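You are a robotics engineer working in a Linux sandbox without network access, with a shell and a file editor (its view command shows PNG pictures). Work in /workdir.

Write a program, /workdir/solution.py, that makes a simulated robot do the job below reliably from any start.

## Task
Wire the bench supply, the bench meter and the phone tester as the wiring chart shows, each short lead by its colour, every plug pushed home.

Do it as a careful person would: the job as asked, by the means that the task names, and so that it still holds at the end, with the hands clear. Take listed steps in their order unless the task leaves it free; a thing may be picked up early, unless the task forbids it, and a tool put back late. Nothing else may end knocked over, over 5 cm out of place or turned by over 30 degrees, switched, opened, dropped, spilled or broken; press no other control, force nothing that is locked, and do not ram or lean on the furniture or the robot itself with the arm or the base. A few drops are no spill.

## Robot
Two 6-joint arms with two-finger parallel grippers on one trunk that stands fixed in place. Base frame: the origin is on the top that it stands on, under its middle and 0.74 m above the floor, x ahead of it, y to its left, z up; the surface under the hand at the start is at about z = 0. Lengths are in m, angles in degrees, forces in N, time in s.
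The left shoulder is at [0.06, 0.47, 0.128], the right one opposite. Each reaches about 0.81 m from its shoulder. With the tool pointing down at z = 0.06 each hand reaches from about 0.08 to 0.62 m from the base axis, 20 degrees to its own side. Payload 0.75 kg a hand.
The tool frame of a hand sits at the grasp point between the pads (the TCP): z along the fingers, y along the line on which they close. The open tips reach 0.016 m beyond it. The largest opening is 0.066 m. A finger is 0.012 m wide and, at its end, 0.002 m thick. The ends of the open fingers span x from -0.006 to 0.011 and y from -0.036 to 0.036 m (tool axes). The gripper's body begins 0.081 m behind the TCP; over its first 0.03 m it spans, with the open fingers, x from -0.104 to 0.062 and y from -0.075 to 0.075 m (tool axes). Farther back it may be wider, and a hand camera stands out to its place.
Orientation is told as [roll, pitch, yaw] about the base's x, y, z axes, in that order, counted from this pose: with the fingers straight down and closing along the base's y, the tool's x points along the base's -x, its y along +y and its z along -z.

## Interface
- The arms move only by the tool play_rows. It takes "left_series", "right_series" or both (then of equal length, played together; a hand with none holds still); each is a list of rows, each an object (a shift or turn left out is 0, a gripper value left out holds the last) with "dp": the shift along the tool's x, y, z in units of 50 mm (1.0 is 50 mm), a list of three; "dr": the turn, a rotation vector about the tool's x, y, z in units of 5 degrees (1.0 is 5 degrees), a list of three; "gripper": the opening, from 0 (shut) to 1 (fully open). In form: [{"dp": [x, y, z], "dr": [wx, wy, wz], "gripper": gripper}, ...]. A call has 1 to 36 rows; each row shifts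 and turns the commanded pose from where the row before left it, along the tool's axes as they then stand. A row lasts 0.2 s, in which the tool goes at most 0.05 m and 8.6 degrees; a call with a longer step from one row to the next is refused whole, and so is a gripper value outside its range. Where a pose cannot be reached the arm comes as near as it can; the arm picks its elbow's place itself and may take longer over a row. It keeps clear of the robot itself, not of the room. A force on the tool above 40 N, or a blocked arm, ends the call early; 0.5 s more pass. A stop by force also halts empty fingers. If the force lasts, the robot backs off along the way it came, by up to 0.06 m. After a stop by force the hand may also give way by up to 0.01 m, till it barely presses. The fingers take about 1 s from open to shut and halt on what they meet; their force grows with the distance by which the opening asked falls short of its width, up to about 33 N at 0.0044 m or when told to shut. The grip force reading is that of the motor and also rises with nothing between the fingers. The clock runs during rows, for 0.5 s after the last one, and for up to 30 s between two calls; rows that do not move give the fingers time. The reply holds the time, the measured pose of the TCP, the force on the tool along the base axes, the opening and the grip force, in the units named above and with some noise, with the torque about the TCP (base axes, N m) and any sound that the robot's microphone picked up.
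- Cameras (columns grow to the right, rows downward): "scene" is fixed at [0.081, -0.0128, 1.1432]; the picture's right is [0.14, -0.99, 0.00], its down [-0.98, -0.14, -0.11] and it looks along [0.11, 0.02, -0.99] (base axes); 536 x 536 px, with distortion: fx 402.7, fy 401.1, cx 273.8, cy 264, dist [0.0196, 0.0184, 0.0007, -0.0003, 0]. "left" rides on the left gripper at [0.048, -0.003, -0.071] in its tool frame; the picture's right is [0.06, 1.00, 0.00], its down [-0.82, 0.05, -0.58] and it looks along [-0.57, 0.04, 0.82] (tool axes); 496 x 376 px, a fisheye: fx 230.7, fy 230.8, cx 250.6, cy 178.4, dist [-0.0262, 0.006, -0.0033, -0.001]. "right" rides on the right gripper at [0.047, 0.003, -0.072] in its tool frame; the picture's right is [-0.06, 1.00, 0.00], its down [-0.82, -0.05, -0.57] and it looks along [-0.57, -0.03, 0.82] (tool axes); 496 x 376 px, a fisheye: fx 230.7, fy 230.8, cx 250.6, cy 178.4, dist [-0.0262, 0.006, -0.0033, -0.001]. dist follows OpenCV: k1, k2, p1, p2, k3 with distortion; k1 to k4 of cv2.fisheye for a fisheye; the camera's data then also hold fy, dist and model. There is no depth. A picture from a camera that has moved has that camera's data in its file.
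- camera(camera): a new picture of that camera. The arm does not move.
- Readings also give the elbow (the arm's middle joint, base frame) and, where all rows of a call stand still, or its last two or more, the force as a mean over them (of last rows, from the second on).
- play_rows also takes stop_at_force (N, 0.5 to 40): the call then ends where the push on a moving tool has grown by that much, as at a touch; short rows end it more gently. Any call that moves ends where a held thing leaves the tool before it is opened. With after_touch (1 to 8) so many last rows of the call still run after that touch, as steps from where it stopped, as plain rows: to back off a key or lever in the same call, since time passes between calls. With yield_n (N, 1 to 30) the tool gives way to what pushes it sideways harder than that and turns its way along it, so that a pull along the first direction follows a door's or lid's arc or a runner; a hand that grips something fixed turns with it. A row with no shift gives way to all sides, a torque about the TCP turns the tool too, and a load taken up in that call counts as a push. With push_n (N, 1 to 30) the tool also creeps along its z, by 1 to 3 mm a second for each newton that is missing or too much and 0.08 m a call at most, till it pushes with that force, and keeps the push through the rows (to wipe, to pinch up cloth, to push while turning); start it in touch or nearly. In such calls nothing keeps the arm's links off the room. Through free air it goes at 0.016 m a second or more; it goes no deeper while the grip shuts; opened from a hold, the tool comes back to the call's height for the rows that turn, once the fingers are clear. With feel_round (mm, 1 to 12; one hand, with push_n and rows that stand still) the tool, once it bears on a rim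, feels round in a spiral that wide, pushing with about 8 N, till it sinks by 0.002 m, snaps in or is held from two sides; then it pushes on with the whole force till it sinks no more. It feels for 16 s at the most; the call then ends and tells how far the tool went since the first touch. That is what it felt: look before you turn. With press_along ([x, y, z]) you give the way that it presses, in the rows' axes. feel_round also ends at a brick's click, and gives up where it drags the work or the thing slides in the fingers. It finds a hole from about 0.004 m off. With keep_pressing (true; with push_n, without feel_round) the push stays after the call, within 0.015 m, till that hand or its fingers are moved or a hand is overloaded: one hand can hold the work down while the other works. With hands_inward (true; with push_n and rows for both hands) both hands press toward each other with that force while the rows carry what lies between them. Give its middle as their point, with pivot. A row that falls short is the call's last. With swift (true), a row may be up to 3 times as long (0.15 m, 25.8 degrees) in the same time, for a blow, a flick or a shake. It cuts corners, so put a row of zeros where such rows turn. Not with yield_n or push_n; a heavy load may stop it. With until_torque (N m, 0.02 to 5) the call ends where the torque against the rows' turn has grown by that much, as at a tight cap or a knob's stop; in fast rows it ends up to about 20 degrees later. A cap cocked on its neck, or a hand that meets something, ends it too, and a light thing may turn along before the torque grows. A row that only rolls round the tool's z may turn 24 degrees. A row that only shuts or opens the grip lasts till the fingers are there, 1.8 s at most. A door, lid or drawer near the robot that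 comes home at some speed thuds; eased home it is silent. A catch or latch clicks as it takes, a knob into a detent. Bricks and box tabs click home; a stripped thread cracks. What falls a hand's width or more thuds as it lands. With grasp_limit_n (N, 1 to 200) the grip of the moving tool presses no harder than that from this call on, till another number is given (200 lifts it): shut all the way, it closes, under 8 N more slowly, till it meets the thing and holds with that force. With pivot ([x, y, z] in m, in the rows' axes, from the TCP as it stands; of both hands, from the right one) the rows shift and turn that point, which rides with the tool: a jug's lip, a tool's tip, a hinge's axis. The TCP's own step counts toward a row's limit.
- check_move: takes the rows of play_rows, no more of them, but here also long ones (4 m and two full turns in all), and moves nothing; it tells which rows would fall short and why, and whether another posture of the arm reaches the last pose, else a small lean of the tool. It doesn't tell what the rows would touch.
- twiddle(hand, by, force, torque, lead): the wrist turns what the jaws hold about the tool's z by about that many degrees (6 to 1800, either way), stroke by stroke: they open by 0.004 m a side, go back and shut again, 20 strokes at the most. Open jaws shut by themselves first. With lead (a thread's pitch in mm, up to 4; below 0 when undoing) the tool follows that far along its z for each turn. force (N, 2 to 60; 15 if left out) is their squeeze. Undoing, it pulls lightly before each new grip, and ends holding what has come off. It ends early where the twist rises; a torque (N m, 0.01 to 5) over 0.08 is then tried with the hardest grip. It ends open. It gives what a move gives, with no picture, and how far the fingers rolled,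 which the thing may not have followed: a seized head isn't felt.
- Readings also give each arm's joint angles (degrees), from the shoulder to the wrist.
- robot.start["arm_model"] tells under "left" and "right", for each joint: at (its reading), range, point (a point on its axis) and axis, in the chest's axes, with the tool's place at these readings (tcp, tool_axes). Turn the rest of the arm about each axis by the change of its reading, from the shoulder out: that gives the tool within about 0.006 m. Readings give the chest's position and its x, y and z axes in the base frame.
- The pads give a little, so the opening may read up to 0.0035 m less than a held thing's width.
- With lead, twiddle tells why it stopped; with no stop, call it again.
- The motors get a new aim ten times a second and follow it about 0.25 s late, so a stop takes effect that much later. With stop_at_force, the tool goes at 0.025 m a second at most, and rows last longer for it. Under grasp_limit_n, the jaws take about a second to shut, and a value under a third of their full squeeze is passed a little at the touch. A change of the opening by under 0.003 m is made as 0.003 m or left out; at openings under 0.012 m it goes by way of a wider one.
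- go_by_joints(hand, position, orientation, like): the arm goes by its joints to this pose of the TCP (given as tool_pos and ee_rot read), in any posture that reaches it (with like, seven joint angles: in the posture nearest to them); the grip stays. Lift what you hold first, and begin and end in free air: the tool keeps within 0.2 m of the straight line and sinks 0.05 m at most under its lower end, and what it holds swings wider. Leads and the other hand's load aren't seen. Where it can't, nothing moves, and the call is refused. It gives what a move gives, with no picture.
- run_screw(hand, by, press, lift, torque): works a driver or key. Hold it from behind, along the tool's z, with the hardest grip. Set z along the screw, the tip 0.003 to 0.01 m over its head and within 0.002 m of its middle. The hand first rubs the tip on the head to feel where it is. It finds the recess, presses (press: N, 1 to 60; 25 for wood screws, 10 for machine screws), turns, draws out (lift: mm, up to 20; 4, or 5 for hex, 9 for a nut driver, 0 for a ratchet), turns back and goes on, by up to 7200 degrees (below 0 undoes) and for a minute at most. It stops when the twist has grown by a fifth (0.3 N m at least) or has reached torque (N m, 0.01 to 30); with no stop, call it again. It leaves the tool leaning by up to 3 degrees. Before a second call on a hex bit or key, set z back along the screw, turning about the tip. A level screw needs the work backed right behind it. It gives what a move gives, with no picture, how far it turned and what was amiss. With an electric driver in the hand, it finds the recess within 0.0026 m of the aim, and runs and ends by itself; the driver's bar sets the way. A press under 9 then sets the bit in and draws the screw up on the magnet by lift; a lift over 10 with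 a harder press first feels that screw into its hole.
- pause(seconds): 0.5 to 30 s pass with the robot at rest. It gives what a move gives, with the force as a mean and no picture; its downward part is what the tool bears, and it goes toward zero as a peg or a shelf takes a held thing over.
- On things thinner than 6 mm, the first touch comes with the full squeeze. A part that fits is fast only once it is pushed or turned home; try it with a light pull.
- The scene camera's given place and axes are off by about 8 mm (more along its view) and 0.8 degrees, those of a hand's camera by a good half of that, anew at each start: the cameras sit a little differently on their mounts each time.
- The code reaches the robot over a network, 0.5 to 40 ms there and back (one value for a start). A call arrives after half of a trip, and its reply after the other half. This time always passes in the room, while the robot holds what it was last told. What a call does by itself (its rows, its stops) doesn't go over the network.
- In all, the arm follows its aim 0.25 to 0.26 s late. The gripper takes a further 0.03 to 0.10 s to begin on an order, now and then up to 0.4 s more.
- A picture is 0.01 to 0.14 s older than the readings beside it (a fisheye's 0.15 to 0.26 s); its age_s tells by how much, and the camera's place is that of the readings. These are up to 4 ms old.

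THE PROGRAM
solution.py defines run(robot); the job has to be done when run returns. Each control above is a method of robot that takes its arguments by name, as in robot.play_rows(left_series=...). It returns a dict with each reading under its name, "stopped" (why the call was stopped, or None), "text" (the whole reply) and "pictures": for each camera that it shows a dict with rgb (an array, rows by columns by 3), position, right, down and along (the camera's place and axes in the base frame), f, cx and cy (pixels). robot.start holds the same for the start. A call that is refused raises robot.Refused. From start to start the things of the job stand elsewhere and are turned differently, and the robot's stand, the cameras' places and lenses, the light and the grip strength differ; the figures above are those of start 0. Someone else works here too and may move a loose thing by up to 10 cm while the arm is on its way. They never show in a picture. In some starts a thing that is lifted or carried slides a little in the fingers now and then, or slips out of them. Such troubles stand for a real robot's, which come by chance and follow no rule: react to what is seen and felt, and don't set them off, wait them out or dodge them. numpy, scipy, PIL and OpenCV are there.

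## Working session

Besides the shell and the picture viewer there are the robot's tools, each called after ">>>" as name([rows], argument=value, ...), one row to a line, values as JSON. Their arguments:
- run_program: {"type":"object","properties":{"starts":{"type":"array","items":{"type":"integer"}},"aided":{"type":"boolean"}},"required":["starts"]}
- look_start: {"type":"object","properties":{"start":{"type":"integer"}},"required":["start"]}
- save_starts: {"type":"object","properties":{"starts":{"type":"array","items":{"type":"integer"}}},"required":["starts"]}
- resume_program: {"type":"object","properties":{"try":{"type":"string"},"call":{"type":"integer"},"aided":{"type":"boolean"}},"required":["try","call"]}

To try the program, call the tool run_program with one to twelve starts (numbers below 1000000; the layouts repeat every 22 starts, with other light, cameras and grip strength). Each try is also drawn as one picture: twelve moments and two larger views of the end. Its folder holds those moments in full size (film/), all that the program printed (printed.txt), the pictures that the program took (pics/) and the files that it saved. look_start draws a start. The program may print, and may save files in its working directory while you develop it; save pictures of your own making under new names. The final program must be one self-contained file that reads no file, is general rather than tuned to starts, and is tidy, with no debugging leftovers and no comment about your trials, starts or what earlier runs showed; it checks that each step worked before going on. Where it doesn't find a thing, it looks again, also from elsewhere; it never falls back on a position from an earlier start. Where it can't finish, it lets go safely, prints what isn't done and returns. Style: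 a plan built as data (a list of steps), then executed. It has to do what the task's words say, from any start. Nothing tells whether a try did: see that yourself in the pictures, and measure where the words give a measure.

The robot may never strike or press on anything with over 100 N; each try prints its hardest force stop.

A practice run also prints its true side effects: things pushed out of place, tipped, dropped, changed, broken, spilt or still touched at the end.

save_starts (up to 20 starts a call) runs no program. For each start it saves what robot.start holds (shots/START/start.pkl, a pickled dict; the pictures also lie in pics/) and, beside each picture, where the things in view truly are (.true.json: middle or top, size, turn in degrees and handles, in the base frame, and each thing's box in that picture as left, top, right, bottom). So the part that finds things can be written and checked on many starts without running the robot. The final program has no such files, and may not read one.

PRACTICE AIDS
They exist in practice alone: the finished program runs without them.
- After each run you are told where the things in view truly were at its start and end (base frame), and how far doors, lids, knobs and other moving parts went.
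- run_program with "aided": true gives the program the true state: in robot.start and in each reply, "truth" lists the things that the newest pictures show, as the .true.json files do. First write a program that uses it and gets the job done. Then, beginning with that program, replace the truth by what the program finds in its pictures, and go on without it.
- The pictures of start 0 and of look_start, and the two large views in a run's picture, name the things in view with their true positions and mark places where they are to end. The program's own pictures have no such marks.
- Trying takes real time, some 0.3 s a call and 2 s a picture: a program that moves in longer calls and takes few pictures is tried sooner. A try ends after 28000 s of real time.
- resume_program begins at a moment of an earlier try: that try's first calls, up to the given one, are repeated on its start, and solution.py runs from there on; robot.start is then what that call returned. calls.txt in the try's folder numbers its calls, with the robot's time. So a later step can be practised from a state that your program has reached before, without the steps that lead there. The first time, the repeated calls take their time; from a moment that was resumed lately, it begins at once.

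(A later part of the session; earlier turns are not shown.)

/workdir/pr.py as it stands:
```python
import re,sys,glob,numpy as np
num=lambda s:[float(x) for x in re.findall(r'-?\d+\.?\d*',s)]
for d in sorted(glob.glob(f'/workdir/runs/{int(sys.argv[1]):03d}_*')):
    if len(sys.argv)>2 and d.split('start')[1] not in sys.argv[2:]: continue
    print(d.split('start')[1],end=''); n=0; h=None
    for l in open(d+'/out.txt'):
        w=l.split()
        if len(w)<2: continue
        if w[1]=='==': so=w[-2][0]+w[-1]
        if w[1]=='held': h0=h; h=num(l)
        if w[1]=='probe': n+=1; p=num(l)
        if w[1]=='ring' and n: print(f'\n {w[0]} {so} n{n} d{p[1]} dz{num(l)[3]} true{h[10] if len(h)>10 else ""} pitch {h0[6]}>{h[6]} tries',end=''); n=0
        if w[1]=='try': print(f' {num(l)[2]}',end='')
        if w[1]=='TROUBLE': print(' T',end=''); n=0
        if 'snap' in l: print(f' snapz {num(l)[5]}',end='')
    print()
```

```bash
cd /workdir && sed -n 1,520p src/d_job.py
```

```text
# ---------------------------------------------------------------- the hand

LEAN = 20 * DEG
GRIP_POINT = np.array([3, 0, 11]) * MM
LOWEST_TIP = np.array([8.5, 0, 15.5]) * MM


def hand_points(opening):
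    """Points on the outside of fingers, camera and gripper body, in tool axes."""
    half = opening / 2 / MM
    cuts = np.array([(-81, -40, 40, 42), (-58, -30, 26, 32), (-44, -25, 26, 28), (-38, -23, 19, 27), (16, -3, 9, 2.5)])
    points = [lattice(np.linspace(-104, 62, 16), np.linspace(-75, 75, 15), [-81]),
              lattice([35, 55, 75], [-25, 0, 25], [-64, -85, -110])]
    for z in np.linspace(-81, 16, 18):
        front, rear, outer = (np.interp(z, cuts[:, 0], column) for column in cuts.T[1:])
        points.append(lattice(np.linspace(front, rear, 6), np.linspace(-1, 1, 5) * (half + outer), [z]))
    return np.vstack(points) * MM


def hand_over(point, yaw, height, lean=LEAN):
    """The tool's pose with the pads over this point and the fingertips at this height."""
    R = hand_axes(yaw, lean)
    x, y, _ = point - R @ GRIP_POINT
    return Pose(R, (x, y, height - R[2] @ LOWEST_TIP))


def levelled(pose, z):
    return flat_pose(*pose.p[:2], heading(pose), z)


def between_pads(held):
    """A plug's pose in tool axes, squared and centred as the shut pads leave it."""
    return Pose(hand_axes(0, np.arctan2(held.R[2, 0], -held.R[0, 0])).T, held.p * [1, 0, 1])


def obstruction(masks, frame, opening):
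    """How much stray lead all of these (view, mask) pairs show in the way of fingers that come down on this frame."""
    half = opening / 2 / MM + 2.5
    points = frame(lattice(np.arange(-7, 8, 2), np.arange(-half, half + 0.1), [2, 7, 12, 17, 22, 27]) * MM)
    return np.min([sample(mask, view.pixels(points[None])) for view, mask in masks], 0).sum()


def depth_in(area, point):
    """How far this point of the bench lies inside this convex area; negative outside."""
    return cv2.pointPolygonTest(area, (float(point[0]), float(point[1])), True)


# ---------------------------------------------------------------- the job

WIRING_CHART = {
    "red": [("meter", "A"), ("supply", "+")],
    "black": [("supply", "-"), ("tester", "-")],
    "blue": [("supply", "ID"), ("tester", "ID")],
    "yellow": [("meter", "COM"), ("tester", "+")],
}
COLOUR_AT = {socket: colour for colour, sockets in WIRING_CHART.items() for socket in sockets}
CARRY_HEIGHT = 65 * MM
SAFE_HEIGHT = 135 * MM

# A loose end as one view shows it: its plug, frames along its wire, and those over which plugged leads lie.
End = collections.namedtuple("End", "colour view plug wire crossings")
# A way to take a plug; `ready` tells whether it then lies in the fingers as a socket needs it.
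Grip = collections.namedtuple("Grip", "colour plug pose opening ready")


class Job:
    def __init__(self, robot):
        self.arm = Arm(robot, "right")
        self.eye = Eye(robot, self.arm)
        self.rest = Pose(hand_axes(), self.arm.read_pose.p)
        self.fronts = {}
        self.plugged = set()
        self.snapped = set()
        self.pushes, self.doubts = collections.Counter(), collections.Counter()
        self.last_seen = {colour: [] for colour in COLOURS}
        self.held = self.gripped = self.held_colour = None
        self.dice = np.random.default_rng(0)

    def socket_frame(self, socket):
        return self.fronts[socket[0]] @ Pose(p=socket_point(*socket))

    def cases(self):
        """The instruments, with the dark gaps between them."""
        return [front(CASE_CORNERS * [1, 1.25, 1]) for front in self.fronts.values()]

    def solids(self):
        """The instruments and the plugs that sit in them."""
        return self.cases() + [solid for socket in self.plugged for solid in plug_solids(self.socket_frame(socket))]

    def row_middle(self):
        return np.mean([front.p for front in self.fronts.values()], 0)

    def loose(self, colour):
        return len(set(WIRING_CHART[colour]) - self.plugged)

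    def lies_at(self, colour):
        return np.mean([mid_body(plug) for plug in self.last_seen[colour]] or [self.row_middle()], 0)

    # -------- getting about

    def clearance(self, pose, opening):
        """Least distance of the hand from the instruments, from the things to their left and from the robot's body."""
        points = hand_points(opening)
        points = pose(points if self.held is None else np.vstack([points, self.held(PIN * X)]))
        gaps = [np.abs(front.inverse()(points) - [CASE[0] / 2, 0, 0]) - [CASE[0] / 2, CASE[1] / 2, HEIGHTS[name]]
                for name, front in self.fronts.items()]
        if len(self.fronts) == len(SOCKETS):
            gaps.append(np.c_[self.row_middle()[1] + 0.33 - points[:, 1], points[:, 2] - CASE[2]])
        to_shoulder = np.linalg.norm(points - self.arm.points[1], axis=1).min() - 0.085
        to_mast = np.linalg.norm(points[:, :2], axis=1).min() - 0.04
        return min(to_shoulder, to_mast, *(gap.max(1).min() for gap in gaps))

    def feasible(self, pose, opening, margin=4 * MM):
        return self.clearance(pose, opening) > margin and self.arm.joints_for(pose) is not None

    def stretched(self, pose, further=0.0):
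        """This pose, leaned outwards about the fingertips till the arm reaches it, also when it is shifted further."""
        axis = np.cross(unit((pose.p - self.arm.points[0]) * [1, 1, 0]), Z)
        for angle in (0, 10, 20, 30):
            R = turn(axis * angle * DEG) @ pose.R
            leaned = Pose(R, pose(LOWEST_TIP) - R @ LOWEST_TIP)
            if self.arm.joints_for(leaned.shifted(further)) is not None:
                return leaned
        return pose

    def travel(self, goal, opening=None, speed=0.15):
        """Go to this pose: straight if that is clear, else over the instruments."""
        self.arm.get_in_step()
        widest = max(self.arm.width, opening or 0)
        if all(self.clearance(pose, widest) > 8 * MM for pose in self.arm.route(goal, 25)):
            return self.arm.move(*self.arm.route(goal), opening=opening, speed=speed)
        over_start, over_goal = (pose.shifted(Z * max(0, SAFE_HEIGHT - pose.p[2])) for pose in (self.arm.pose, goal))
        self.arm.move(over_start, speed=0.08)
        self.arm.move(*self.arm.route(over_goal), opening=opening, speed=speed)
        self.arm.move(goal, speed=0.08)

    def look_from(self, poses, opening=FULL_OPENING):
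        """A view from the first of these poses that the hand can take, or None."""
        for pose in poses:
            if self.feasible(pose, opening):
                self.travel(pose, opening)
                self.arm.grip(opening)
                return self.eye.look()
        return None

    def look_down_on(self, point, height, yaw=0.0):
        """A view of the bench round this point, from as near to it as the arm gets."""
        back = unit((self.arm.points[0] - point) * [1, 1, 0])
        return self.look_from(self.stretched(Pose(hand_axes(angle), (*point[:2], height)).shifted(back * step))
                              for step in (0, *np.outer(np.arange(0.02, 0.2, 0.02), [1, -1]).flat) for angle in (yaw, 0))

    # -------- the instruments

    def sweep(self, names):
        """Look along the bench for these instruments; gives the views and the rings seen in them."""
        views, sightings, missing = [], [], set(names)
        for x, first in itertools.product((0.28, 0.21), (-0.31, -0.38, -0.45)):
            for y in np.arange(first, 0.05, 0.14):
                view = self.look_from([Pose(hand_axes(0, 10 * DEG), (x, y, 0.13))])
                if view is None:
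                    continue
                views.append(view)
                for name, rough in reversed(find_instruments(view).items()):
                    others = [front for other, front in self.fronts.items() if other not in missing]
                    if name in missing and all(np.linalg.norm(rough.p - other.p) > 0.08 for other in others):
                        if self.measure_front(view, name, rough, len(SOCKETS[name])):
                            missing.remove(name)
                            sightings += ring_sightings(view, {name: self.fronts[name]})
                if not missing:
                    return views, sightings
        raise Trouble("not found: " + ", ".join(sorted(missing)))

    def survey(self):
        """Find the three instruments, then view each from several sides to calibrate hand and camera."""
        self.fronts = {}
        views, sightings = self.sweep(SOCKETS)
        sides = [(0.08, 0.075, 0, 18, 0), (0.10, 0.11, -28, 5, 12), (0.09, 0.065, 28, 25, -12)]
        for number, name in enumerate(reversed(list(self.fronts))):
            for distance, height, yaw, lean, roll in sides:
                yaw *= (-1) ** number * DEG
                local = Pose(hand_axes(yaw, lean * DEG, roll * DEG), turn(Z * yaw) @ X * -distance + Z * height)
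                view = self.look_from([self.fronts[name] @ local])
                if view is not None:
                    views.append(view)
                    front = find_instruments(view).get(name, self.fronts[name])
                    if np.linalg.norm(front.p - self.fronts[name].p) < 0.06:
                        sightings += ring_sightings(view, {name: front})
            self.fronts, misfit = self.eye.calibrate(views, sightings, self.fronts)
        sightings = [sighting for view in views for sighting in ring_sightings(view, self.fronts)]
        self.fronts, misfit = self.eye.calibrate(views, sightings, self.fronts)
        dbg("survey", len(views), len(sightings), round(misfit, 2), (self.arm.offset / DEG).round(2), {n: (f.p.round(4), round(heading(f) / DEG, 1)) for n, f in self.fronts.items()})
        dbg_cal(self)
        if len(sightings) < 24 or misfit > 0.5:
            raise Trouble("the views of the sockets do not agree")

    def measure_front(self, view, name, rough, least=2):
        """Place an instrument by its socket rings in this view; tells whether enough of them were there."""
        seen = []
        for label in SOCKETS[name]:
            socket = rough @ Pose(p=socket_point(name, label))
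            pixel = None if (name, label) in self.plugged else ring_pixel(view, socket)
            if pixel is None:
                pixel = ring_pixel(view, socket, 0.35, plug_solids(socket))
            if pixel is not None:
                seen.append((SOCKETS[name][label][0], *view.on_plane(pixel, socket.p, Z)[:2]))
        if len(seen) < least:
            return False
        across, middle = np.polyfit(np.array(seen)[:, 0], np.array(seen)[:, 1:], 1)
        if abs(np.linalg.norm(across) - 1) > 0.12:
            return False
        self.fronts[name] = flat_pose(*middle, np.arctan2(-across[0], across[1]))
        return True

    def locate(self, name):
        """View an instrument's front and place it anew, since it stands loose; gives the view."""
        for shift, yaw, height in [(0, 0, 0.11), (0.012, -12, 0.10), (-0.012, 12, 0.12), (None, 0, 0.11)]:
            if shift is None:
                self.sweep([name])
            front = self.fronts[name]
            local = Pose(hand_axes(yaw * DEG, 24 * DEG), (-0.035, shift or 0, height))
            view = self.look_from((front @ local).shifted(Z * rise) for rise in (0, 0.02))
            if view is not None:
                rough = find_instruments(view).get(name, front)
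                for guess in ([rough] if np.linalg.norm(rough.p - front.p) < 0.06 else []) + [front]:
                    if self.measure_front(view, name, guess) and self.measure_front(view, name, self.fronts[name]):
                        dbg_front(self, name)
                        return view
        raise Trouble(f"the sockets of the {name} are not to be seen")

    def plug_in_socket(self, view, socket):
        """The pose of the plug that this view shows in this socket, or None."""
        frame = self.socket_frame(socket)
        fits = [fit_plug([view], COLOUR_AT[socket], frame @ Pose(p=-gap * MM * X), frame,
                         spread_of(10, 0.7, 0.15, 15, 1.5, 2), (4, 3, 2), 10 * MM) for gap in (0, 3, 6, 9, 12)]
        plug, share = max(fits, key=lambda fit: fit[1])
        dbg("in socket", socket, round(share, 2), mmdeg(Pose().way_to(frame.inverse() @ plug)))
        if share < 0.55:
            self.plugged.discard(socket)
            self.snapped.discard(socket)
            return None
        self.plugged.add(socket)
        return plug

    # -------- finding loose plugs

    def search(self, colour, least=0.5):
        """Yield the loose plugs of this colour view by view, from where they were last seen outwards."""
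        middle = self.row_middle()
        spots = list(middle + lattice([-0.13, -0.22, -0.04], [0.03, -0.12, 0.18, -0.27], [0]))
        if self.last_seen[colour]:
            last = self.lies_at(colour) - 0.02 * X
            spots = [last] + sorted(spots, key=lambda spot: np.linalg.norm(spot - last))
        for spot in spots:
            view = self.look_down_on(spot, 0.155)
            plugs = find_plugs(view, colour, self.solids(), least) if view else []
            plugs = [plug for plug in plugs if abs(mid_body(plug)[1] - middle[1]) < 0.365]
            dbg("search", colour, [(p.p[:2].round(3).tolist(), round(heading(p) / DEG)) for p in plugs])
            yield plugs

    def follow_wire(self, colour, plug):
        """View the wire behind what looks like a plug; gives that loose end, or None if there is no wire."""
        view = self.look_down_on(plug(-0.09 * X), 0.16, heading(plug))
        wire = trace_wire(view, colour, plug, 38) if view else []
        over = crossings(view, colour, wire, [other for other in COLOURS if not self.loose(other)])
        dbg("wire", colour, len(wire), over, dbg_plug(self, colour, plug))
        return End(colour, view, plug, wire, over) if len(wire) > 10 else None

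    def loose_ends(self, colour):
        """The loose ends of this lead; where no whole plug shows, what most looks like one."""
        tried, ends = [], []
        for least in (0.5, 0.3):
            for plugs in self.search(colour, least):
                for plug in distinct(tried + plugs)[len(tried):][:3]:
                    tried.append(plug)
                    ends += filter(None, [self.follow_wire(colour, plug)])
                    self.last_seen[colour] = [end.plug for end in ends]
                    if len(ends) == self.loose(colour):
                        return ends
            if ends:
                return ends
            for name, _ in self.plugged.intersection(WIRING_CHART[colour]):
                self.locate(name)
        raise Trouble(f"no loose {colour} plug is to be seen")

    def find_leads(self):
        """Note where the leads lie."""
        found = {colour: [] for colour in COLOURS}
        for spot in self.row_middle() + lattice([-0.12, -0.2], [0.18, 0.03, -0.12, -0.27], [0]):
            view = self.look_down_on(spot, 0.17)
            for colour in COLOURS if view else []:
                found[colour] = distinct(found[colour] + find_plugs(view, colour, self.solids(), 0.6))
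            if all(len(plugs) >= 2 for plugs in found.values()):
                break
        self.last_seen = {colour: plugs[:2] for colour, plugs in found.items()}
        dbg("leads", {c: [q.p[:2].round(3).tolist() for q in p] for c, p in self.last_seen.items()})

    def examine(self, colour, rough):
        """View a plug closely from two sides; gives its pose, or None if it does not show well, and the views."""
        middle, yaw = mid_body(rough), heading(rough)
        outward = np.arctan2(*(middle - self.arm.points[0])[1::-1])
        swing = 35 * DEG * np.sign(np.sin(outward - yaw))
        first = self.look_from(hand_over(middle, angle, height) for height in (0.07, 0.105)
                               for angle in (yaw + swing, yaw - swing, outward))
        plugs = find_plugs(first, colour, self.solids()) if first else []
        plugs = [plug for plug in plugs if np.linalg.norm(plug.p - rough.p) < 0.015 and np.cos(heading(plug) - yaw) > 0.8]
        if not plugs:
            return None, []
        plug = plugs[0]
        second = self.look_from((hand_over(mid_body(plug), heading(plug) + flip, height)
                                 for flip in (0, np.pi) for height in (0.04, 0.06)), 0.026)
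        views = [first, second] if second else [first]
        plug, share = fit_plug(views, colour, plug, levelled(plug, FLAT), spread_of(5, 5, 2, 10, 4, 10), (8, 5, 3, 2))
        dbg("examine", colour, len(views), round(share, 2), mmdeg(Pose().way_to(plug)), dbg_plug(self, colour, plug))
        return plug if share > 0.6 else None, views

    # -------- sorting the leads out

    def taken_area(self, colour, free_side=0):
        """The stretch of bench on which the leads that are wired before this one lie, and will lie when plugged in."""
        corners, angles = [self.row_middle() + 0.2 * X], np.linspace(0, np.pi, 7)[:, None]
        for other in itertools.takewhile(colour.__ne__, WIRING_CHART):
            first, second = (self.socket_frame(socket).p for socket in WIRING_CHART[other])
            across = (first + second) / 2 + 0.6 * (first - second) * np.cos(angles)
            corners += [across + 0.2 * X, across - X * (0.11 + 0.06 * np.sin(angles))]
            corners += [plug(lattice([0.02, -0.22], [-0.012, 0.012], [0])) for plug in self.last_seen[other]]
        corners = np.vstack(corners)
        return cv2.convexHull(np.vstack([corners, corners - free_side * Y])[:, :2].astype(np.float32))

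    def set_aside(self, colour, side, room):
        """Lay this lead's plugs to this side of the area that the earlier leads take, with so much room between."""
        area = self.taken_area(colour, side)
        for index, margin in [(0, room + 0.05), (-1, room + 0.015)]:
            ends = sorted(self.loose_ends(colour), key=lambda end: -side * mid_body(end.plug)[1])
            depths = [depth_in(area, mid_body(end.plug)) for end in ends]
            if max(depths) < -room:
                return
            if depths[index] > 0.015 - margin:
                self.move_end(ends[index], self.find_grip(ends[index], 12), area, margin)

    def unpin(self, colour):
        """Pull this lead's plugs out from under leads that are plugged in; gives its loose ends."""
        area = self.taken_area(colour)
        for pulls in itertools.count():
            ends = self.loose_ends(colour)
            pinned = [end for end in ends
                      if end.crossings and end.crossings[0] < 30 and depth_in(area, end.wire[0].p) > -0.01]
            if not pinned or pulls == 3:
                return ends
            self.free_end(pinned[0], None)

    def free_end(self, end, grip):
        """Lay a loose end off the plugged leads; one that a socket holds back stays near, lest its wire coil up."""
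        self.move_end(end, grip, self.taken_area(end.colour), 0.015 if self.loose(end.colour) == 2 else -np.inf)

    def move_end(self, end, grip, area, margin):
        """Lay a loose end on a free spot off this area, taking it by this grip on its plug, else by its wire."""
        if grip is None:
            return self.move_by_wire(end, area, margin)
        held = grip.pose.inverse() @ levelled(grip.plug, mid_body(grip.plug)[2])
        spot, goal = self.free_spot(end, area, margin, lambda spot: spot @ held.inverse())
        self.pick_up(grip)
        self.last_seen[end.colour].append(spot)
        over = goal.shifted(Z * 0.075 - spot.R[:, 0] * 0.02)
        self.travel(over, speed=0.07)
        self.arm.move(over.shifted(Z * -0.045), goal.shifted(Z * 0.008), goal.shifted(Z * 0.002), speed=0.05)
        self.let_go()

    def move_by_wire(self, end, area, margin):
        masks = [(end.view, clutter(end.view, set(COLOURS) - {end.colour}, self.cases(), sharpen=1))]
        opening, grips = 15 * MM, []
        for (number, frame), flip in itertools.product(list(enumerate(end.wire))[4:-2], (0, np.pi)):
            frame = flat_pose(*frame.p[:2], np.arctan2(*(end.wire[number - 2].p - end.wire[number + 2].p)[1::-1]))
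            pose = self.stretched(hand_over(frame.p, heading(frame) + flip, 0, 0), Z * (0.06 + number * WIRE_STEP))
            if self.feasible(pose, opening):
                beyond = sum(crossing > number - 4 for crossing in end.crossings[:1] + end.crossings[-1:])
                cost = obstruction(masks, frame, opening) + number + 40 * beyond + flip + self.dice.uniform(0, 3)
                grips.append((cost, number * WIRE_STEP, flip, frame, pose))
        if not grips:
            raise Trouble(f"the {end.colour} lead cannot be gripped where it lies")
        cost, length, flip, frame, pose = min(grips, key=lambda grip: grip[0])
        dbg("pull", end.colour, round(cost), round(length / MM), flip > 0)

        def hand_for(spot):
            upright = hand_over(spot(-(0.038 + length) * X), heading(spot) + flip, 0, 0)
            return self.stretched(upright, spot.R[:, 0] * length + Z * (0.06 + length))

        spot, goal = self.free_spot(end, area, margin, hand_for, length)
        self.grasp(pose, opening)
        dbg("width", self.arm.width)
        if self.arm.width > 5 * MM:
            raise Trouble(f"the fingers did not get the {end.colour} wire alone")
        self.forget(end.colour, end.plug)
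        self.last_seen[end.colour].append(spot)
        drawn = pose.shifted(Z * 0.012 - frame.R[:, 0] * 0.045)
        path = [pose.shifted(Z * 0.008)]
        if self.feasible(drawn, opening) and self.has_slack(end.colour, drawn.p, length):
            path.append(drawn)
        self.arm.move(*path, path[-1].shifted(Z * (0.04 + length)), speed=0.05)
        ahead = spot.R[:, 0] * length
        self.travel(goal.shifted(ahead + Z * (0.05 + length)), speed=0.07)
        self.arm.move(goal.shifted(0.35 * ahead + Z * (0.025 + 0.6 * length)), goal.shifted(Z * 0.004), speed=0.05)
        self.let_go()

    def forget(self, colour, plug):
        self.last_seen[colour] = sorted(self.last_seen[colour], key=lambda seen: np.linalg.norm(seen.p - plug.p))[1:]

    def has_slack(self, colour, point, spent):
        """Whether this lead, less so much wire, reaches easily from the socket that it sits in to this point."""
        return all(np.linalg.norm(point - self.socket_frame(socket).p) < WIRE_LENGTH - spent - 0.06
                   for socket in self.plugged.intersection(WIRING_CHART[colour]))

    def free_spot(self, end, area, margin, hand_for, spent=0.0):
        """A pose on free bench for this end's plug, this far off this area if can be, and the hand's pose for it."""
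        root, spots = end.wire[-1].p, []
        span = np.linalg.norm(end.plug.p - root)
        for point in self.row_middle() + lattice(np.arange(-0.24, -0.04, 0.012), np.arange(-0.31, 0.31, 0.012), [0]):
            trailing = np.arctan2(*(point - root)[1::-1])
            effort = 1.5 * np.linalg.norm(point - end.plug.p) + 3 * max(0, span - np.linalg.norm(point - root))
            for yaw in np.arange(-80, 81, 20) * DEG:
                spot = flat_pose(*point[:2], yaw, FLAT)
                inside = sum(weight * max(0, margin + depth_in(area, spot(along * X)))
                             for weight, along in [(12, -0.015), (4, -0.08)])
                spots.append((effort + inside + 0.15 * abs(yaw - trailing) + 0.03 * abs(yaw), spot))

        def cheapest(options):
            for _, spot in sorted(options, key=lambda option: option[0]):
                if self.feasible(hand_over(mid_body(spot), heading(spot), 0), 0.026, 0.012):
                    goal = hand_for(spot)
                    if self.has_slack(end.colour, goal.p, spent):
                        if all(self.feasible(goal.shifted(Z * rise), 0.022) for rise in (0, 0.08)):
                            return spot, goal
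            raise Trouble(f"there is no free spot for the {end.colour} plug")

        view = self.look_down_on(mid_body(cheapest(spots)[0]) - 0.02 * X, 0.16) or end.view
        mask = np.where(view.blind(), 0, clutter(view, COLOURS, plug_solids(end.plug), sharpen=1) - np.float32(0.03))
        around = lattice(np.arange(-40, 19, 2), np.arange(-18, 19, 2), [-3, 8]) * MM
        spots = sorted(spots, key=lambda option: option[0])[:4000]
        strays = [0.03 + sample(mask, view.pixels(spot(around))[None]).mean() for _, spot in spots]
        spot, goal = cheapest([(cost + 1.5 * np.sqrt(max(stray, 0)), spot) for (cost, spot), stray in zip(spots, strays)])
        dbg("spot", end.colour, end.plug.p[:2].round(3), round(heading(end.plug) / DEG), "to", spot.p[:2].round(3), round(heading(spot) / DEG))
        return spot, goal

    # -------- picking a plug up

    def find_grip(self, end, tolerated):
        """A grip on this end's plug with no more than so much stray lead in the fingers' way, or None."""
        plug, views = self.examine(end.colour, end.plug)
        if plug is None:
            return None
        others, cases = set(COLOURS) - {end.colour}, self.cases()
        masks = [(view, np.maximum(clutter(view, others, cases), clutter(view, [end.colour], cases + plug_solids(plug))))
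                 for view in views]
        pitch = np.clip(np.arcsin(plug.R[2, 0]), -10 * DEG, 10 * DEG)
        for number, (lean, flip) in enumerate([(LEAN + pitch, 0), (0, 0), (0, np.pi), (LEAN, np.pi)]):
            options = []
            for behind, (opening, aside) in itertools.product((14, 11.5, 17, 20), [(22, 0), (19, 2), (19, -2), (15.5, 0)]):
                point = plug(np.array([-behind, aside, 0]) * MM)
                pose = hand_over(point, heading(plug) + flip, max(1 * MM, point[2] - 5 * MM), lean)
                if all(self.feasible(pose.shifted(Z * rise), opening * MM, 2.5 * MM) for rise in (0, 0.06)):
                    stray = obstruction(masks, flat_pose(*point[:2], heading(plug)), opening * MM)
                    options.append((stray + 0.3 * abs(behind - 14) + 0.2 * (22 - opening), pose, opening * MM))
            cost, pose, opening = min(options, key=lambda option: option[0], default=(np.inf, None, None))
            dbg("grips", number, round(cost, 1))
            if cost < tolerated:
                return Grip(end.colour, plug, pose, opening, number == 0)
        return None

    def grasp(self, pose, opening):
        """Come down to this pose from above and shut the fingers."""
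        self.travel(pose.shifted(Z * 0.036), opening)
        self.arm.grip(opening)
        self.arm.move(pose.shifted(Z * 0.013), speed=0.04)
        self.arm.settle(pose.shifted(Z * 0.013), within=(1, 1, 2), tries=3)
        self.arm.move(pose, speed=0.03)
        self.arm.settle(pose, within=(1, 1, 0.6))
        dbg("grasp", mmdeg(pose.way_to(self.arm.pose)))
        self.arm.grip(0.0)

    def pick_up(self, grip):
        self.grasp(grip.pose, grip.opening)
        self.hold(grip.colour, grip.plug)
        self.forget(grip.colour, grip.plug)
        # Drawn back a little, the pin comes out from under any lead that lies across it.
        raised = self.arm.pose.shifted(Z * 0.008)
        drawn = raised.shifted(Z * 0.004 - levelled(grip.plug, 0).R[:, 0] * 0.028)
        way = [raised, drawn] if self.feasible(drawn, self.arm.width) else [raised]
        self.arm.move(*way, way[-1].shifted(Z * (CARRY_HEIGHT - way[-1](self.held.p)[2])), speed=0.05)

    def fetch(self, socket):
        """Pick up a loose plug for this socket, laying it elsewhere first where it cannot be gripped as it lies."""
        colour = COLOUR_AT[socket]
        side = np.sign(sum(self.socket_frame(socket).p[1] - self.socket_frame(end).p[1] for end in WIRING_CHART[colour]))
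        for moves in range(5):
            ends = self.unpin(colour)
            leftward = sum(end.plug.R[:, 1] for end in ends)
            end = max(ends, key=lambda end: side * end.plug(-0.04 * X) @ leftward)
            grip = self.find_grip(end, 8 + 4 * moves)
            if grip and grip.ready:
                self.pick_up(grip)
                return self.view_held()
            self.free_end(end, grip)
        raise Trouble(f"the {colour} plug does not come clear")

    def hold(self, colour, plug):
        """Check that the fingers have shut on this plug alone, and note how it lies in them."""
        if not 9.3 * MM < self.arm.width < 11.5 * MM:
            raise Trouble(f"the fingers shut to {self.arm.width / MM:.1f} mm, which is not the plug alone")
        self.held = self.gripped = between_pads(self.arm.pose.inverse() @ plug)
        self.held_colour = colour

    def view_held(self):
        """Look at the plug in the fingers and note how it lies there; gives the view."""
        view, colour = self.eye.look(), self.held_colour
        expected = view.tool @ self.gripped
        guesses = [expected @ MID_BODY @ Pose(turn(Y * pitch * DEG)) @ MID_BODY.inverse() for pitch in (0, -12, 12)]
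        plug, share = max((fit_plug([view], colour, guess, expected, spread_of(2, 0.7, 0.15, 1.5, 10, 1), (8, 5, 3, 2))
                           for guess in guesses), key=lambda fit: fit[1])
        slide = Pose().way_to(expected.inverse() @ plug)
```

```bash
cd /workdir && sed -n 520,750p src/d_job.py
```

```text
        slide = Pose().way_to(expected.inverse() @ plug)
        dbg("held", round(share, 2), mmdeg(slide), dbg_plug(self, colour, plug))
        # A black plug's outline does not show where it borders on the black fingers.
        if share < (0.42 if colour == "black" else 0.6) or self.arm.width < 9 * MM:
            raise Trouble(f"the {colour} plug is not seen in the fingers as it was gripped")
        self.held = view.tool.inverse() @ plug
        if abs(slide[0]) > 2.5 * MM or abs(slide[4]) > 5.5 * DEG:
            raise Trouble(f"the {colour} plug has slid in the fingers")
        return view

    # -------- plugging in

    def pin_at(self, frame, depth):
        """The tool's pose that has the held plug in line with this socket frame, its pin so deep inside."""
        return frame @ Pose(p=(depth - PIN) * X) @ self.held.inverse()

    def pin_tip(self, frame):
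        return (frame.inverse() @ self.arm.pose @ self.held)(PIN * X)

    def sight(self, frame, sure=Z):
        """With the plug before a socket, see both; gives the socket's frame, kept as it is along the sure direction."""
        view = self.view_held()
        pixel = ring_pixel(view, frame, 0.4, plug_solids(view.tool @ self.held))
        if pixel is None:
            raise Trouble("the socket is not where it was")
        point = view.on_plane(pixel, frame.p, sure)
        dbg("ring", (frame.inverse()(point) / MM).round(1))
        return Pose(frame.R, point)

    def stand_before(self, frame):
        self.arm.move(self.pin_at(frame, -0.016), speed=0.05)
        self.arm.settle(self.pin_at(frame, -0.016), self.held(PIN * X), (3, 1, 1.5), 3)

    def touch_front(self, frame):
        """Touch the flat beside this socket with the pin, as one view does not tell its distance; gives its frame."""
        beside = frame @ Pose(p=6 * MM * Y)
        self.arm.move(self.pin_at(beside, -0.008), self.pin_at(beside, -0.002), speed=0.025)
        depth, stalls = self.pin_tip(frame)[0], 0
        while stalls < 2:
            self.arm.press(self.pin_at(beside, depth), self.held(PIN * X), frame.R[:, 0] * (6 if stalls else 3.5))
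            depth, before = self.pin_tip(frame)[0], depth
            dbg("probe", (self.pin_tip(frame) / MM).round(1), (self.arm.force @ frame.R).round())
            stalls = stalls + 1 if depth - before < 0.6 * MM else 0
            if depth > 9 * MM:
                raise Trouble("the pin does not meet the instrument where it was seen")
        frame = frame @ Pose(p=depth * X)
        self.stand_before(frame)
        return self.sight(frame, frame.R[:, 0])

    def enter(self, socket):
        """Bring the held plug to this socket and set its pin into the hole."""
        frame = self.socket_frame(socket)
        self.travel(self.pin_at(frame, -0.03).shifted(Z * (CARRY_HEIGHT - SOCKET_HEIGHT)), speed=0.08)
        self.stand_before(frame)
        frame = self.touch_front(self.sight(frame))
        for aside, up in [(0, 0), (0, 0.8), (0, -0.8), (0.9, 0), (-0.9, 0), (0, 1.7), (0, -1.7)]:
            aim, tip = frame @ Pose(p=(0, aside * MM, (up + 0.2) * MM)), self.held(PIN * X)
            if not self.fits(frame):
                raise Trouble("the plug lies badly in the fingers")
            self.arm.move(self.pin_at(aim, -2.5 * MM), speed=0.025)
            for _ in range(2):
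                self.arm.settle(self.pin_at(aim, -1.5 * MM), tip, (0.9, 0.35, 0.35), 8)
                dbg("settled", (self.pin_tip(frame) / MM).round(1))
                self.arm.settle(self.pin_at(aim, 2 * MM), tip, (1.2, 0.4, 0.4), 5)
                dbg("touch", (self.pin_tip(frame) / MM).round(1))
                if self.feel_in(frame):
                    return
            self.stand_before(frame)
            frame = self.sight(frame)
        raise Trouble("the pin does not find the hole")

    def feel_in(self, frame):
        """Press the pin on, harder only while it is deeper than the flat of the socket allows; tells if it went in."""
        for force, wiggle, needed in [(3, 0, -9), (6, 0, 1.2), (8, 2, 1.6), (10, 3, 2.0), (12, 3, 9)]:
            self.arm.press(self.arm.pose, self.held(PIN * X), frame.R[:, 0] * force, wiggle * DEG)
            depth = self.pin_tip(frame)[0] / MM
            dbg("try", force, (self.pin_tip(frame) / MM).round(1))
            if depth > 2.5 + 0.04 * force:
                return True
            if depth < needed:
                return False

    def fits(self, frame):
        """Whether the fingers stay off the instrument's front when the held plug is home."""
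        points = (frame.inverse() @ self.pin_at(frame, PIN))(hand_points(self.arm.width))
        return points[points[:, 2] < CASE[2] - SOCKET_HEIGHT, 0].max() < -1 * MM

    def push_home(self, socket):
        """Push straight, ever harder and at last with a wiggle, till the plug has snapped in and goes no further."""
        line = levelled(self.arm.pose @ self.held, self.arm.pose(self.held(PIN * X))[2])
        force, spare, patience, stalls, strained = 5.0, np.inf, 10, 0, 0
        self.plugged.add(socket)
        self.pushes[socket] += 1
        for _ in range(70):
            before = self.arm.pose(self.held.p)
            wiggle = min(1.5 + 0.5 * stalls, 3) * DEG if stalls and (force > 13 or spare < 1) else 0
            self.arm.press(line @ self.held.inverse(), self.held(PIN / 2 * X), line.R[:, 0] * force, wiggle)
            plug = self.arm.pose @ self.held
            way = Pose().way_to(line.inverse() @ plug)
            dbg("push", round(force, 1), round(wiggle / DEG, 1), mmdeg(Pose().way_to(self.socket_frame(socket).inverse() @ plug)), (self.arm.force @ line.R).round(), self.arm.heard)
            line = line @ flat_pose(way[0], 0.4 * way[1], 0.8 * (way[5] - np.clip(way[5], -0.5 * DEG, 0.3 * DEG)))
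            advance = (plug.p - before) @ line.R[:, 0]
            stalls = stalls + 1 if advance < 0.5 * MM and (stalls or force > 11 or spare < 1) else 0
            strained += force > 19
            if "snap" in self.arm.heard:
                self.snapped.add(socket)
                patience, stalls, strained = 1, 0, 4
            if stalls > patience or strained > 8:
                break
            # The force reading includes the joints' friction, and has to stay under the arm's own stop.
            highest = min(31.5 + 0.7 * stalls, 34 + self.pushes[socket], 38)
            spare = 0.5 * (highest - np.linalg.norm(self.arm.force))
            force = np.clip(force + np.clip(min(2 - advance / MM, spare), -1.5, 2), 4, 26)
        self.arm.press(line @ self.held.inverse(), self.held.p, line.R[:, 0] * force)
        plug = self.arm.pose @ self.held
        self.fronts[socket[0]] = levelled(plug, SOCKET_HEIGHT) @ Pose(p=-socket_point(*socket))
        self.let_go()

    def regrip(self, colour, plug):
        """Take hold of a plug that sits partly in its socket."""
        point = plug(-15 * MM * X)
        self.grasp(hand_over(point, heading(plug), point[2] - 5.5 * MM), 20 * MM)
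        self.hold(colour, plug)

    def let_go(self):
        """Stop pressing, open the fingers a little and lift them clear."""
        self.arm.press(self.arm.pose, GRIP_POINT, np.zeros(3))
        self.arm.grip(max(self.arm.width, 20 * MM))
        self.held = None
        pose = self.arm.pose
        self.arm.move(pose.shifted(Z * max(0.005, 0.085 - pose.p[2]) + pose.R[:, 0] * [0.006, 0.006, 0]), speed=0.05)

    def recover(self):
        """Lay down what is held, unless it sits in a socket, and free the hand."""
        if self.held is not None:
            tips = [self.pin_tip(self.socket_frame(socket)) for socket in self.plugged]
            if not any(tip[0] > 6 * MM and abs(tip[1]) < 0.03 and abs(tip[2]) < 5 * MM for tip in tips):
                self.lay_down()
        self.let_go()

    def lay_down(self):
        pose = self.arm.pose
        nearest = min(front.p[0] for front in self.fronts.values())
        pose = pose.shifted(X * min(0, nearest - 0.1 - pose.p[0]))
        lowest = pose(np.vstack([self.held(PLUG_PARTS[0]), self.held(PIN * X), LOWEST_TIP]))[:, 2].min()
        self.arm.move(pose, pose.shifted(Z * (2.5 * MM - lowest)), speed=0.05)
        self.last_seen[self.held_colour].append(pose @ self.held)

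    def needs_push(self, socket, plug):
        """Whether this plug stands out of its socket; a hair's gap or an unheard snap earns it a push to make sure."""
        gap = -self.socket_frame(socket).inverse()(plug.p)[0]
        if gap > 2 * MM:
            return True
        if self.doubts[socket] < int(gap > 1.2 * MM) + int(socket not in self.snapped):
            self.doubts[socket] += 1
            return True
        return False

    def connect(self, socket):
        """See to it that a plug of the right colour sits home in this socket."""
        for _ in range(5):
            plug = self.plug_in_socket(self.locate(socket[0]), socket)
            if plug is None:
                self.fetch(socket)
                self.enter(socket)
            elif self.needs_push(socket, plug):
                self.regrip(COLOUR_AT[socket], plug)
            else:
                return
            self.push_home(socket)
        raise Trouble("the plug does not go home")

    def withdraw(self):
        self.travel(self.rest, FULL_OPENING)


# ---------------------------------------------------------------- the plan

# A step with no goal only makes the later ones easier.
Step = collections.namedtuple("Step", "goal action arguments tries")


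def wiring_plan(job):
    """Sort the leads apart, plug in each one's end towards which it travels and then the other, and check all."""
    def plug_in(socket):
        return Step(f"{COLOUR_AT[socket]} plug home in {' '.join(socket)}", job.connect, (socket,), 8)

    waiting = list(WIRING_CHART)[1:]
    right = min(waiting, key=lambda colour: job.lies_at(colour)[1])
    left, far_left = (colour for colour in waiting if colour != right)
    plan = [Step(None, job.set_aside, place, 3) for place in [(far_left, 1, 0.055), (left, 1, 0), (right, -1, 0)]]
    for colour, sockets in WIRING_CHART.items():
        lies_at = job.lies_at(colour)[1]
        plan += map(plug_in, sorted(sockets, key=lambda socket: -abs(job.socket_frame(socket).p[1] - lies_at)))
    return plan + [plug_in(socket) for socket in sorted(COLOUR_AT)]


def execute(job, plan, faults):
    """Do the steps in turn; gives the goals that were not reached in the end, with the reasons."""
    failed = {}
    for step in plan:
        for _ in range(step.tries):
            try:
                dbg("==", step.goal or step.arguments)
                step.action(*step.arguments)
                failed.pop(step.goal, None)
                break
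            except faults as trouble:
                dbg("TROUBLE", trouble)
                failed[step.goal] = trouble
                for way_out in (job.recover, job.let_go):
                    with contextlib.suppress(*faults):
                        way_out()
                        break
    failed.pop(None, None)
    return failed


def run(robot):
    job, faults = Job(robot), (Trouble, robot.Refused)
    failed = execute(job, [Step("finding the instruments, and so all wiring", job.survey, (), 3)], faults)
    if not failed:
        execute(job, [Step(None, job.find_leads, (), 2)], faults)
        failed = execute(job, wiring_plan(job), faults)
    failed.update(execute(job, [Step("hand clear", job.withdraw, (), 3)], faults))
    for goal, trouble in failed.items():
        print(f"Not done: {goal} ({trouble}).")
    if not failed:
        print("All four leads are wired as the chart shows, with every plug home.")
```

```bash
cd /workdir && python3 pr.py 18 89 104 | cut -c1-240 | head -60; cat lagx.py lagz.py; cat src/dev.py
```

```text
104
 256 mA n3 d1.3 dz-0.3 true pitch -1.5>-2.0 tries 2.4 3.9 snapz 0.8
 330 s+ n4 d4.1 dz0.2 true pitch 0.1>0.1 tries 2.0 3.0 snapz 0.8
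 404 s- n3 d0.8 dz-0.5 true pitch -0.8>-0.9 tries 2.1 3.6 snapz 0.8
 480 t- n3 d-0.3 dz-0.1 true pitch -0.1>-0.4 tries 1.1 0.9 1.4 1.1 0.4 0.6 0.6 0.6 1.2 0.9 -0.1 0.6 0.8 0.4 0.7 0.1 -0.1 -0.4 0.0 0.0 0.1 -0.6 -0.6 -0.6 0.7 0.2 0.2 0.1 T
 782 t- n5 d0.0 dz0.2 true pitch -0.3>-0.6 tries 0.0 -0.0 0.9 0.2 0.5 0.5 0.5 0.5 0.6 0.4 0.5 -0.1 -0.5 -0.5 -0.4 -0.3 -0.5 0.1 -0.5 -0.0 1.3 1.2 0.6 1.3 1.9 2.1 2.0 -0.1 -0.1 -0.1 -0.0 T
 1090 t- n5 d-0.1 dz-0.1 true pitch -1.0>-1.1 tries -1.1 -0.3 -0.7 -0.3 -0.9 -0.9 -1.0 -0.8 -1.3 0.2 -1.7 -0.6 -1.7 -0.2 -1.1 -0.4 -1.8 -1.1 -2.6 -1.9 -2.7 -1.8 -3.3 -2.2 -2.6 -1.7 -2.3 -1.4 T
 1400 t- n10 d-0.1 dz0.2 true pitch -0.6>-0.2 tries -3.6 -2.7 -3.7 -2.9 -2.2 -1.9 -1.0 -0.3 -2.7 -2.7 -4.3 -4.6 -4.2 -4.3 -5.6 -5.5 -2.9 -3.2 -5.0 -4.8 -4.3 -3.8 -2.4 -1.9 -4.7 -4.3 -4.2 -3.0 T
89
 267 mA n3 d3.8 dz-0.4 true pitch -0.7>-0.4 tries 2.3 2.8 snapz 0.2
 372 s+ n5 d2.9 dz-0.7 true pitch -1.1>-1.2 tries 2.2 2.3 4.0 snapz 0.9
 454 s- n3 d0.6 dz-0.8 true pitch -0.9>-0.9 tries 2.1 2.2 3.5 snapz 1.7
 574 t- n6 d2.3 dz-1.0 true pitch -0.6>-0.5 tries -0.1 0.3 0.9 0.6 0.6 0.2 -1.0 -0.2 1.0 1.4 1.3 0.3 1.7 2.2 2.2 2.4 0.2 0.3 1.4 1.0 T
 775 t- n8 d1.8 dz-0.9 true pitch -1.2>-1.3 tries 1.2 1.0 2.0 1.8 2.2 3.7
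 882 t- n9 d-1.4 dz0.9 true pitch -0.6>-0.3 tries 0.8 2.1 2.9
 971 t- n6 d-3.0 dz1.1 true pitch -1.0>-0.3 tries -0.6 -0.6 0.7 0.9 0.4 0.5 -0.3 -0.2 -0.5 -0.3 -0.5 -0.2 0.3 0.4 1.1 1.3 3.3
 1174 t- n2 d-7.2 dz2.1 true pitch 0.1>0.1 tries -0.8 0.1 1.2 1.8 4.1
 1275 t- n2 d-7.5 dz3.6 true pitch 0.3>0.1 tries 1.0 2.9 T
 1365 t- n2 d-8.7 dz3.8 true pitch -0.6>-0.6 tries 1.0 1.9 4.6
 1455 t- n2 d-10.9 dz4.5 true pitch -0.2>-0.3 tries -1.8 -1.1 -3.8 -3.9 -0.8 -0.6 -6.0 -6.9 -7.1 -7.8 -0.6 -1.7 -4.7 -5.8 -0.9 -0.8 -1.5 -1.4 0.7 0.3 -2.4 -1.1 -3.4 -3.5 -6.5 -6.4
from lib import *
def extract(n,st):
    L=loadlog(n,st); a,_,_=setup(L[:1]); out=[]
    for i,l in enumerate(L[1:],1):
        if l['name']=='camera': continue
        q0=a.q; a.take(l['r'])
        if l['name']=='go_by_joints':
            a.command=Pose(Rotation.from_euler('xyz',l['k']['orientation'],degrees=True).as_matrix()@hand_axes(),l['k']['position']); continue
        for r in l['k']['right_series']: a.command=a.command@Pose(turn(np.array(r['dr'])*5*DEG),np.array(r['dp'])*.05)
        if l['r']['stopped']: a.command=a.read_pose; continue
        out.append(np.r_[i,a.q,a.q-q0,a.lag(),a.read_pose.p,a.width,len(l['k']['right_series']),a.force])
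    return np.array(out)
D={st:extract(17,st) for st in (5,6,8,75,81,85)}; D.update({st:extract(15,st) for st in (70,71,76,86,87)})
pickle.dump(D,open('lagx.pkl','wb'))
from lib import *
D=pickle.load(open('lagx.pkl','rb'))
arm=setup(pickle.load(open('cache_s15_85.pkl','rb'))[:1])[0]
def data(st):
    A=D[st]; n=17 if st in(5,6,8,75,81,85) else 15
    contact=set(); last=0
    for l in open(f'runs/{n:03d}_start{st}/out.txt'):
        w=l.split()
        if not w[0].isdigit(): continue
        if w[1] in('probe','touch','try','push'): contact|=set(range(last+1,int(w[0])+(5 if w[1]=='push' else 1)))
        last=int(w[0])
    A=A[[int(i) not in contact for i in A[:,0]]]; q,dq,lag=A[:,1:7],A[:,7:13],A[:,13:19]; M=np.array([Arm.leads(x) for x in q])
    r=lag-np.where(dq>0,M[:,1],M[:,0]); ok=(np.abs(dq)>.12*DEG)&(np.abs(r)<2.5*DEG); B=[]
    for x in q:
        t,J=arm.chain(x); S=np.eye(6); S[:3,3:]=np.cross(np.eye(3),t.p-[.33,-.2,.05]).T; B.append(np.linalg.solve(J,S))
    return A,r,ok,np.array(B)
if __name__=='__main__':
  for st in D:
    A,r,ok,B=data(st); sd=lambda r,m:[int(100*np.sqrt(np.mean(r[m[:,j],j]**2))/DEG) for j in range(6)]
    for part in np.array_split(np.arange(len(A)),3):
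        m=ok.copy(); m[:part[0]]=0; m[part[-1]:]=0
        x=np.linalg.lstsq(B[m],r[m],rcond=None)[0]; print(st,mmdeg(x),sd(r,m),sd(r-B@x,m))

# ---- dev
import pickle, time, traceback
np.set_printoptions(suppress=True,linewidth=200)
LOG=[]
class Rec:
    def __init__(s,robot): s._r=robot; s.start=robot.start; s.Refused=robot.Refused; LOG.append(dict(name='start',r=robot.start)); s.truth=robot.start.get('truth')
    def __getattr__(s,n):
        def f(**k):
            if len(LOG)>MAXCALLS: raise RuntimeError('too many calls')
            r=getattr(s._r,n)(**k); LOG.append(dict(name=n,k=k,r=r))
            if n=='camera' and k['camera']=='right': s.truth=r.get('truth')
            if r.get('heard') not in (None,'snap'): dbg('HEARD',r['heard'])
            return r
        return f
MAXCALLS=1700
def tag(**k): LOG[-1].update(k)
def save(): pickle.dump(LOG,open('log.pkl','wb'))
_OUT=[];REC=[]
def dbg(*a):
    if a[0]=='==' and REC: REC[0].camera(camera='scene'); tag(step=str(a[1]))
    if not _OUT: _OUT.append(open('out.txt','w'))
    print(len(LOG)-1,' '.join(' '.join(str(x) for x in a).replace('np.float64','').replace('array','').split()).replace('[ ','[').replace(' ]',']'),file=_OUT[0],flush=True)
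def dbg_cal(j): tag(cal=(j.arm.offset,j.eye.given_mount.way_to(j.eye.mount),{n:(*f.p[:2],heading(f)) for n,f in j.fronts.items()}),plugged=set(j.plugged))
def mmdeg(w): return (w/np.repeat([MM,DEG],3)).round(1)
def dbg_front(j,name):
    f=j.fronts[name]; dbg_cal(j); t=[u for u in j.arm.robot.truth or [] if name in u['name']]
    dbg('front',name,(f(X*.0553)[:2]/MM).round(1),round(heading(f)/DEG,1),*([('true',t[0]['centre'][:2],t[0]['yaw']+90)] if t else []))
def dbg_plug(j,c,p):
    tag(plug=(c,p.R,p.p)); m=p(-.0105*X); t=[u for u in j.arm.robot.truth or [] if u['name']==c+' test plug']
    if not t: return ''
    u=min(t,key=lambda u:np.linalg.norm(m-u['centre'])); return 'err',((m-u['centre'])/MM).round(1),round(heading(p)/DEG-u['yaw']-90),round(np.arcsin(p.R[2,0])/DEG+90-u.get('tilt',90))
_run=run
def run(robot):
    t=time.time()
    try: REC.append(Rec(robot)); _run(REC[0])
    except Exception: dbg(traceback.format_exc())
    dbg('END real s',round(time.time()-t),'cpu',round(time.process_time())); save()
```

```bash
cd /workdir && awk '$1>=425 && $1<=600' runs/018_start104/out.txt | cut -c1-150 | head -90
```

```text
425 push 8.2 0.0 [-6.3 0.6 0.5 -0.2 0.4 1.1] [-16. -9. -2.]
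426 push 9.4 0.0 [-6.1 0.6 0.6 -0.2 0.5 1.1] [-18. -9. -2.]
427 push 11.2 0.0 [-5.6 0.7 0.4 -0.2 0.6 0.9] [-17. -6. -1.]
428 push 12.7 0.0 [-5.1 0.6 0.4 -0.1 0.6 1.] [-21. -9. -3.]
429 push 14.2 2.0 [-0.6 0.6 0.8 -0.3 0.2 1.3] [-16. -4. -3.] snap
430 push 12.7 0.0 [-0.6 0.6 0.8 -0.2 0.4 1.] [-23. -9. -2.]
431 push 14.7 2.0 [-0.2 0.9 0.7 -0.3 0.6 1.] [-24. -8. -1.]
438 front supply [457.3 -156.1] 1.2
438 in socket ('supply', '-') 1.0 [-0.3 -0.1 0. -1.3 -0. 0.5]
439 == black plug home in tester -
442 front tester [460.4 -291.3] 1.7
442 in socket ('tester', '-') 0.0 [0. 0. 0. 0. 0. 0.]
445 search black [([0.194, -0.346], -69), ([0.16, -0.473], 92)]
448 wire black 39 []
454 examine black 2 1.0 [193.3 -344.9 5.6 0.9 0.8 -69.2]
454 grips 0 0.0
463 grasp [0.1 -0.1 0.6 -0.3 0.6 -0.1]
466 held 0.65 [-0.5 -0.1 0. 0.1 -0.1 0.1]
472 held 0.59 [-0.5 -0.2 0.1 0.4 -0.1 -0.3]
472 ring [0.2 -0. 0.]
474 probe [-0.3 6.9 3.6] [-8. -4. 1.]
475 probe [-0.3 7.1 2.8] [-13. -5. 2.]
476 probe [-0.3 7.3 2.7] [-16. -5. 2.]
480 held 0.55 [-0.5 -0.2 0.1 0.4 -0.4 -0.3]
480 ring [0. 0.3 -0.1]
489 settled [-2.4 0.4 0.6]
494 touch [0.6 -0.4 0.3]
495 try 3 [1.1 -0. 1.6]
496 try 6 [0.9 -0.1 1.9]
501 settled [-2.1 -0.3 0.3]
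506 touch [0.6 -0.4 0.1]
507 try 3 [1.4 0.1 1.2]
508 try 6 [1.1 0. 1.5]
513 held 0.56 [-0.5 -0.1 0.1 0.5 -0.2 -0.2]
513 ring [0.6 -0.1 0.]
522 settled [-1.3 -0.1 1.2]
527 touch [0.6 -0.4 1.2]
528 try 3 [0.4 0. 1.9]
529 try 6 [0.6 -0.3 3.2]
537 settled [-1.8 0.5 1.1]
542 touch [0.6 -0.6 1.]
543 try 3 [0.6 -0.4 1.8]
544 try 6 [0.6 -0.4 3.]
549 held 0.55 [-0.6 -0.2 -0.3 0.5 1.1 -0.2]
549 ring [0.2 -0. 0.]
558 settled [-2. 0.1 -0.6]
563 touch [-0.5 -0.6 -1.]
564 try 3 [1.2 -0. 1.1]
565 try 6 [0.9 -0.2 2.3]
573 settled [-1.1 -0.2 -0.3]
578 touch [-0.7 -0.5 -1.1]
579 try 3 [-0.1 -0.8 0.3]
580 try 6 [0.6 -0.3 2.1]
585 held 0.65 [-0.7 -0.2 -0.5 0.3 2.1 -0.3]
585 ring [0. -0.2 0.]
594 settled [-2.3 0.3 0.9]
599 touch [0.2 0. -0.3]
600 try 3 [0.8 -0.1 1.3]
```

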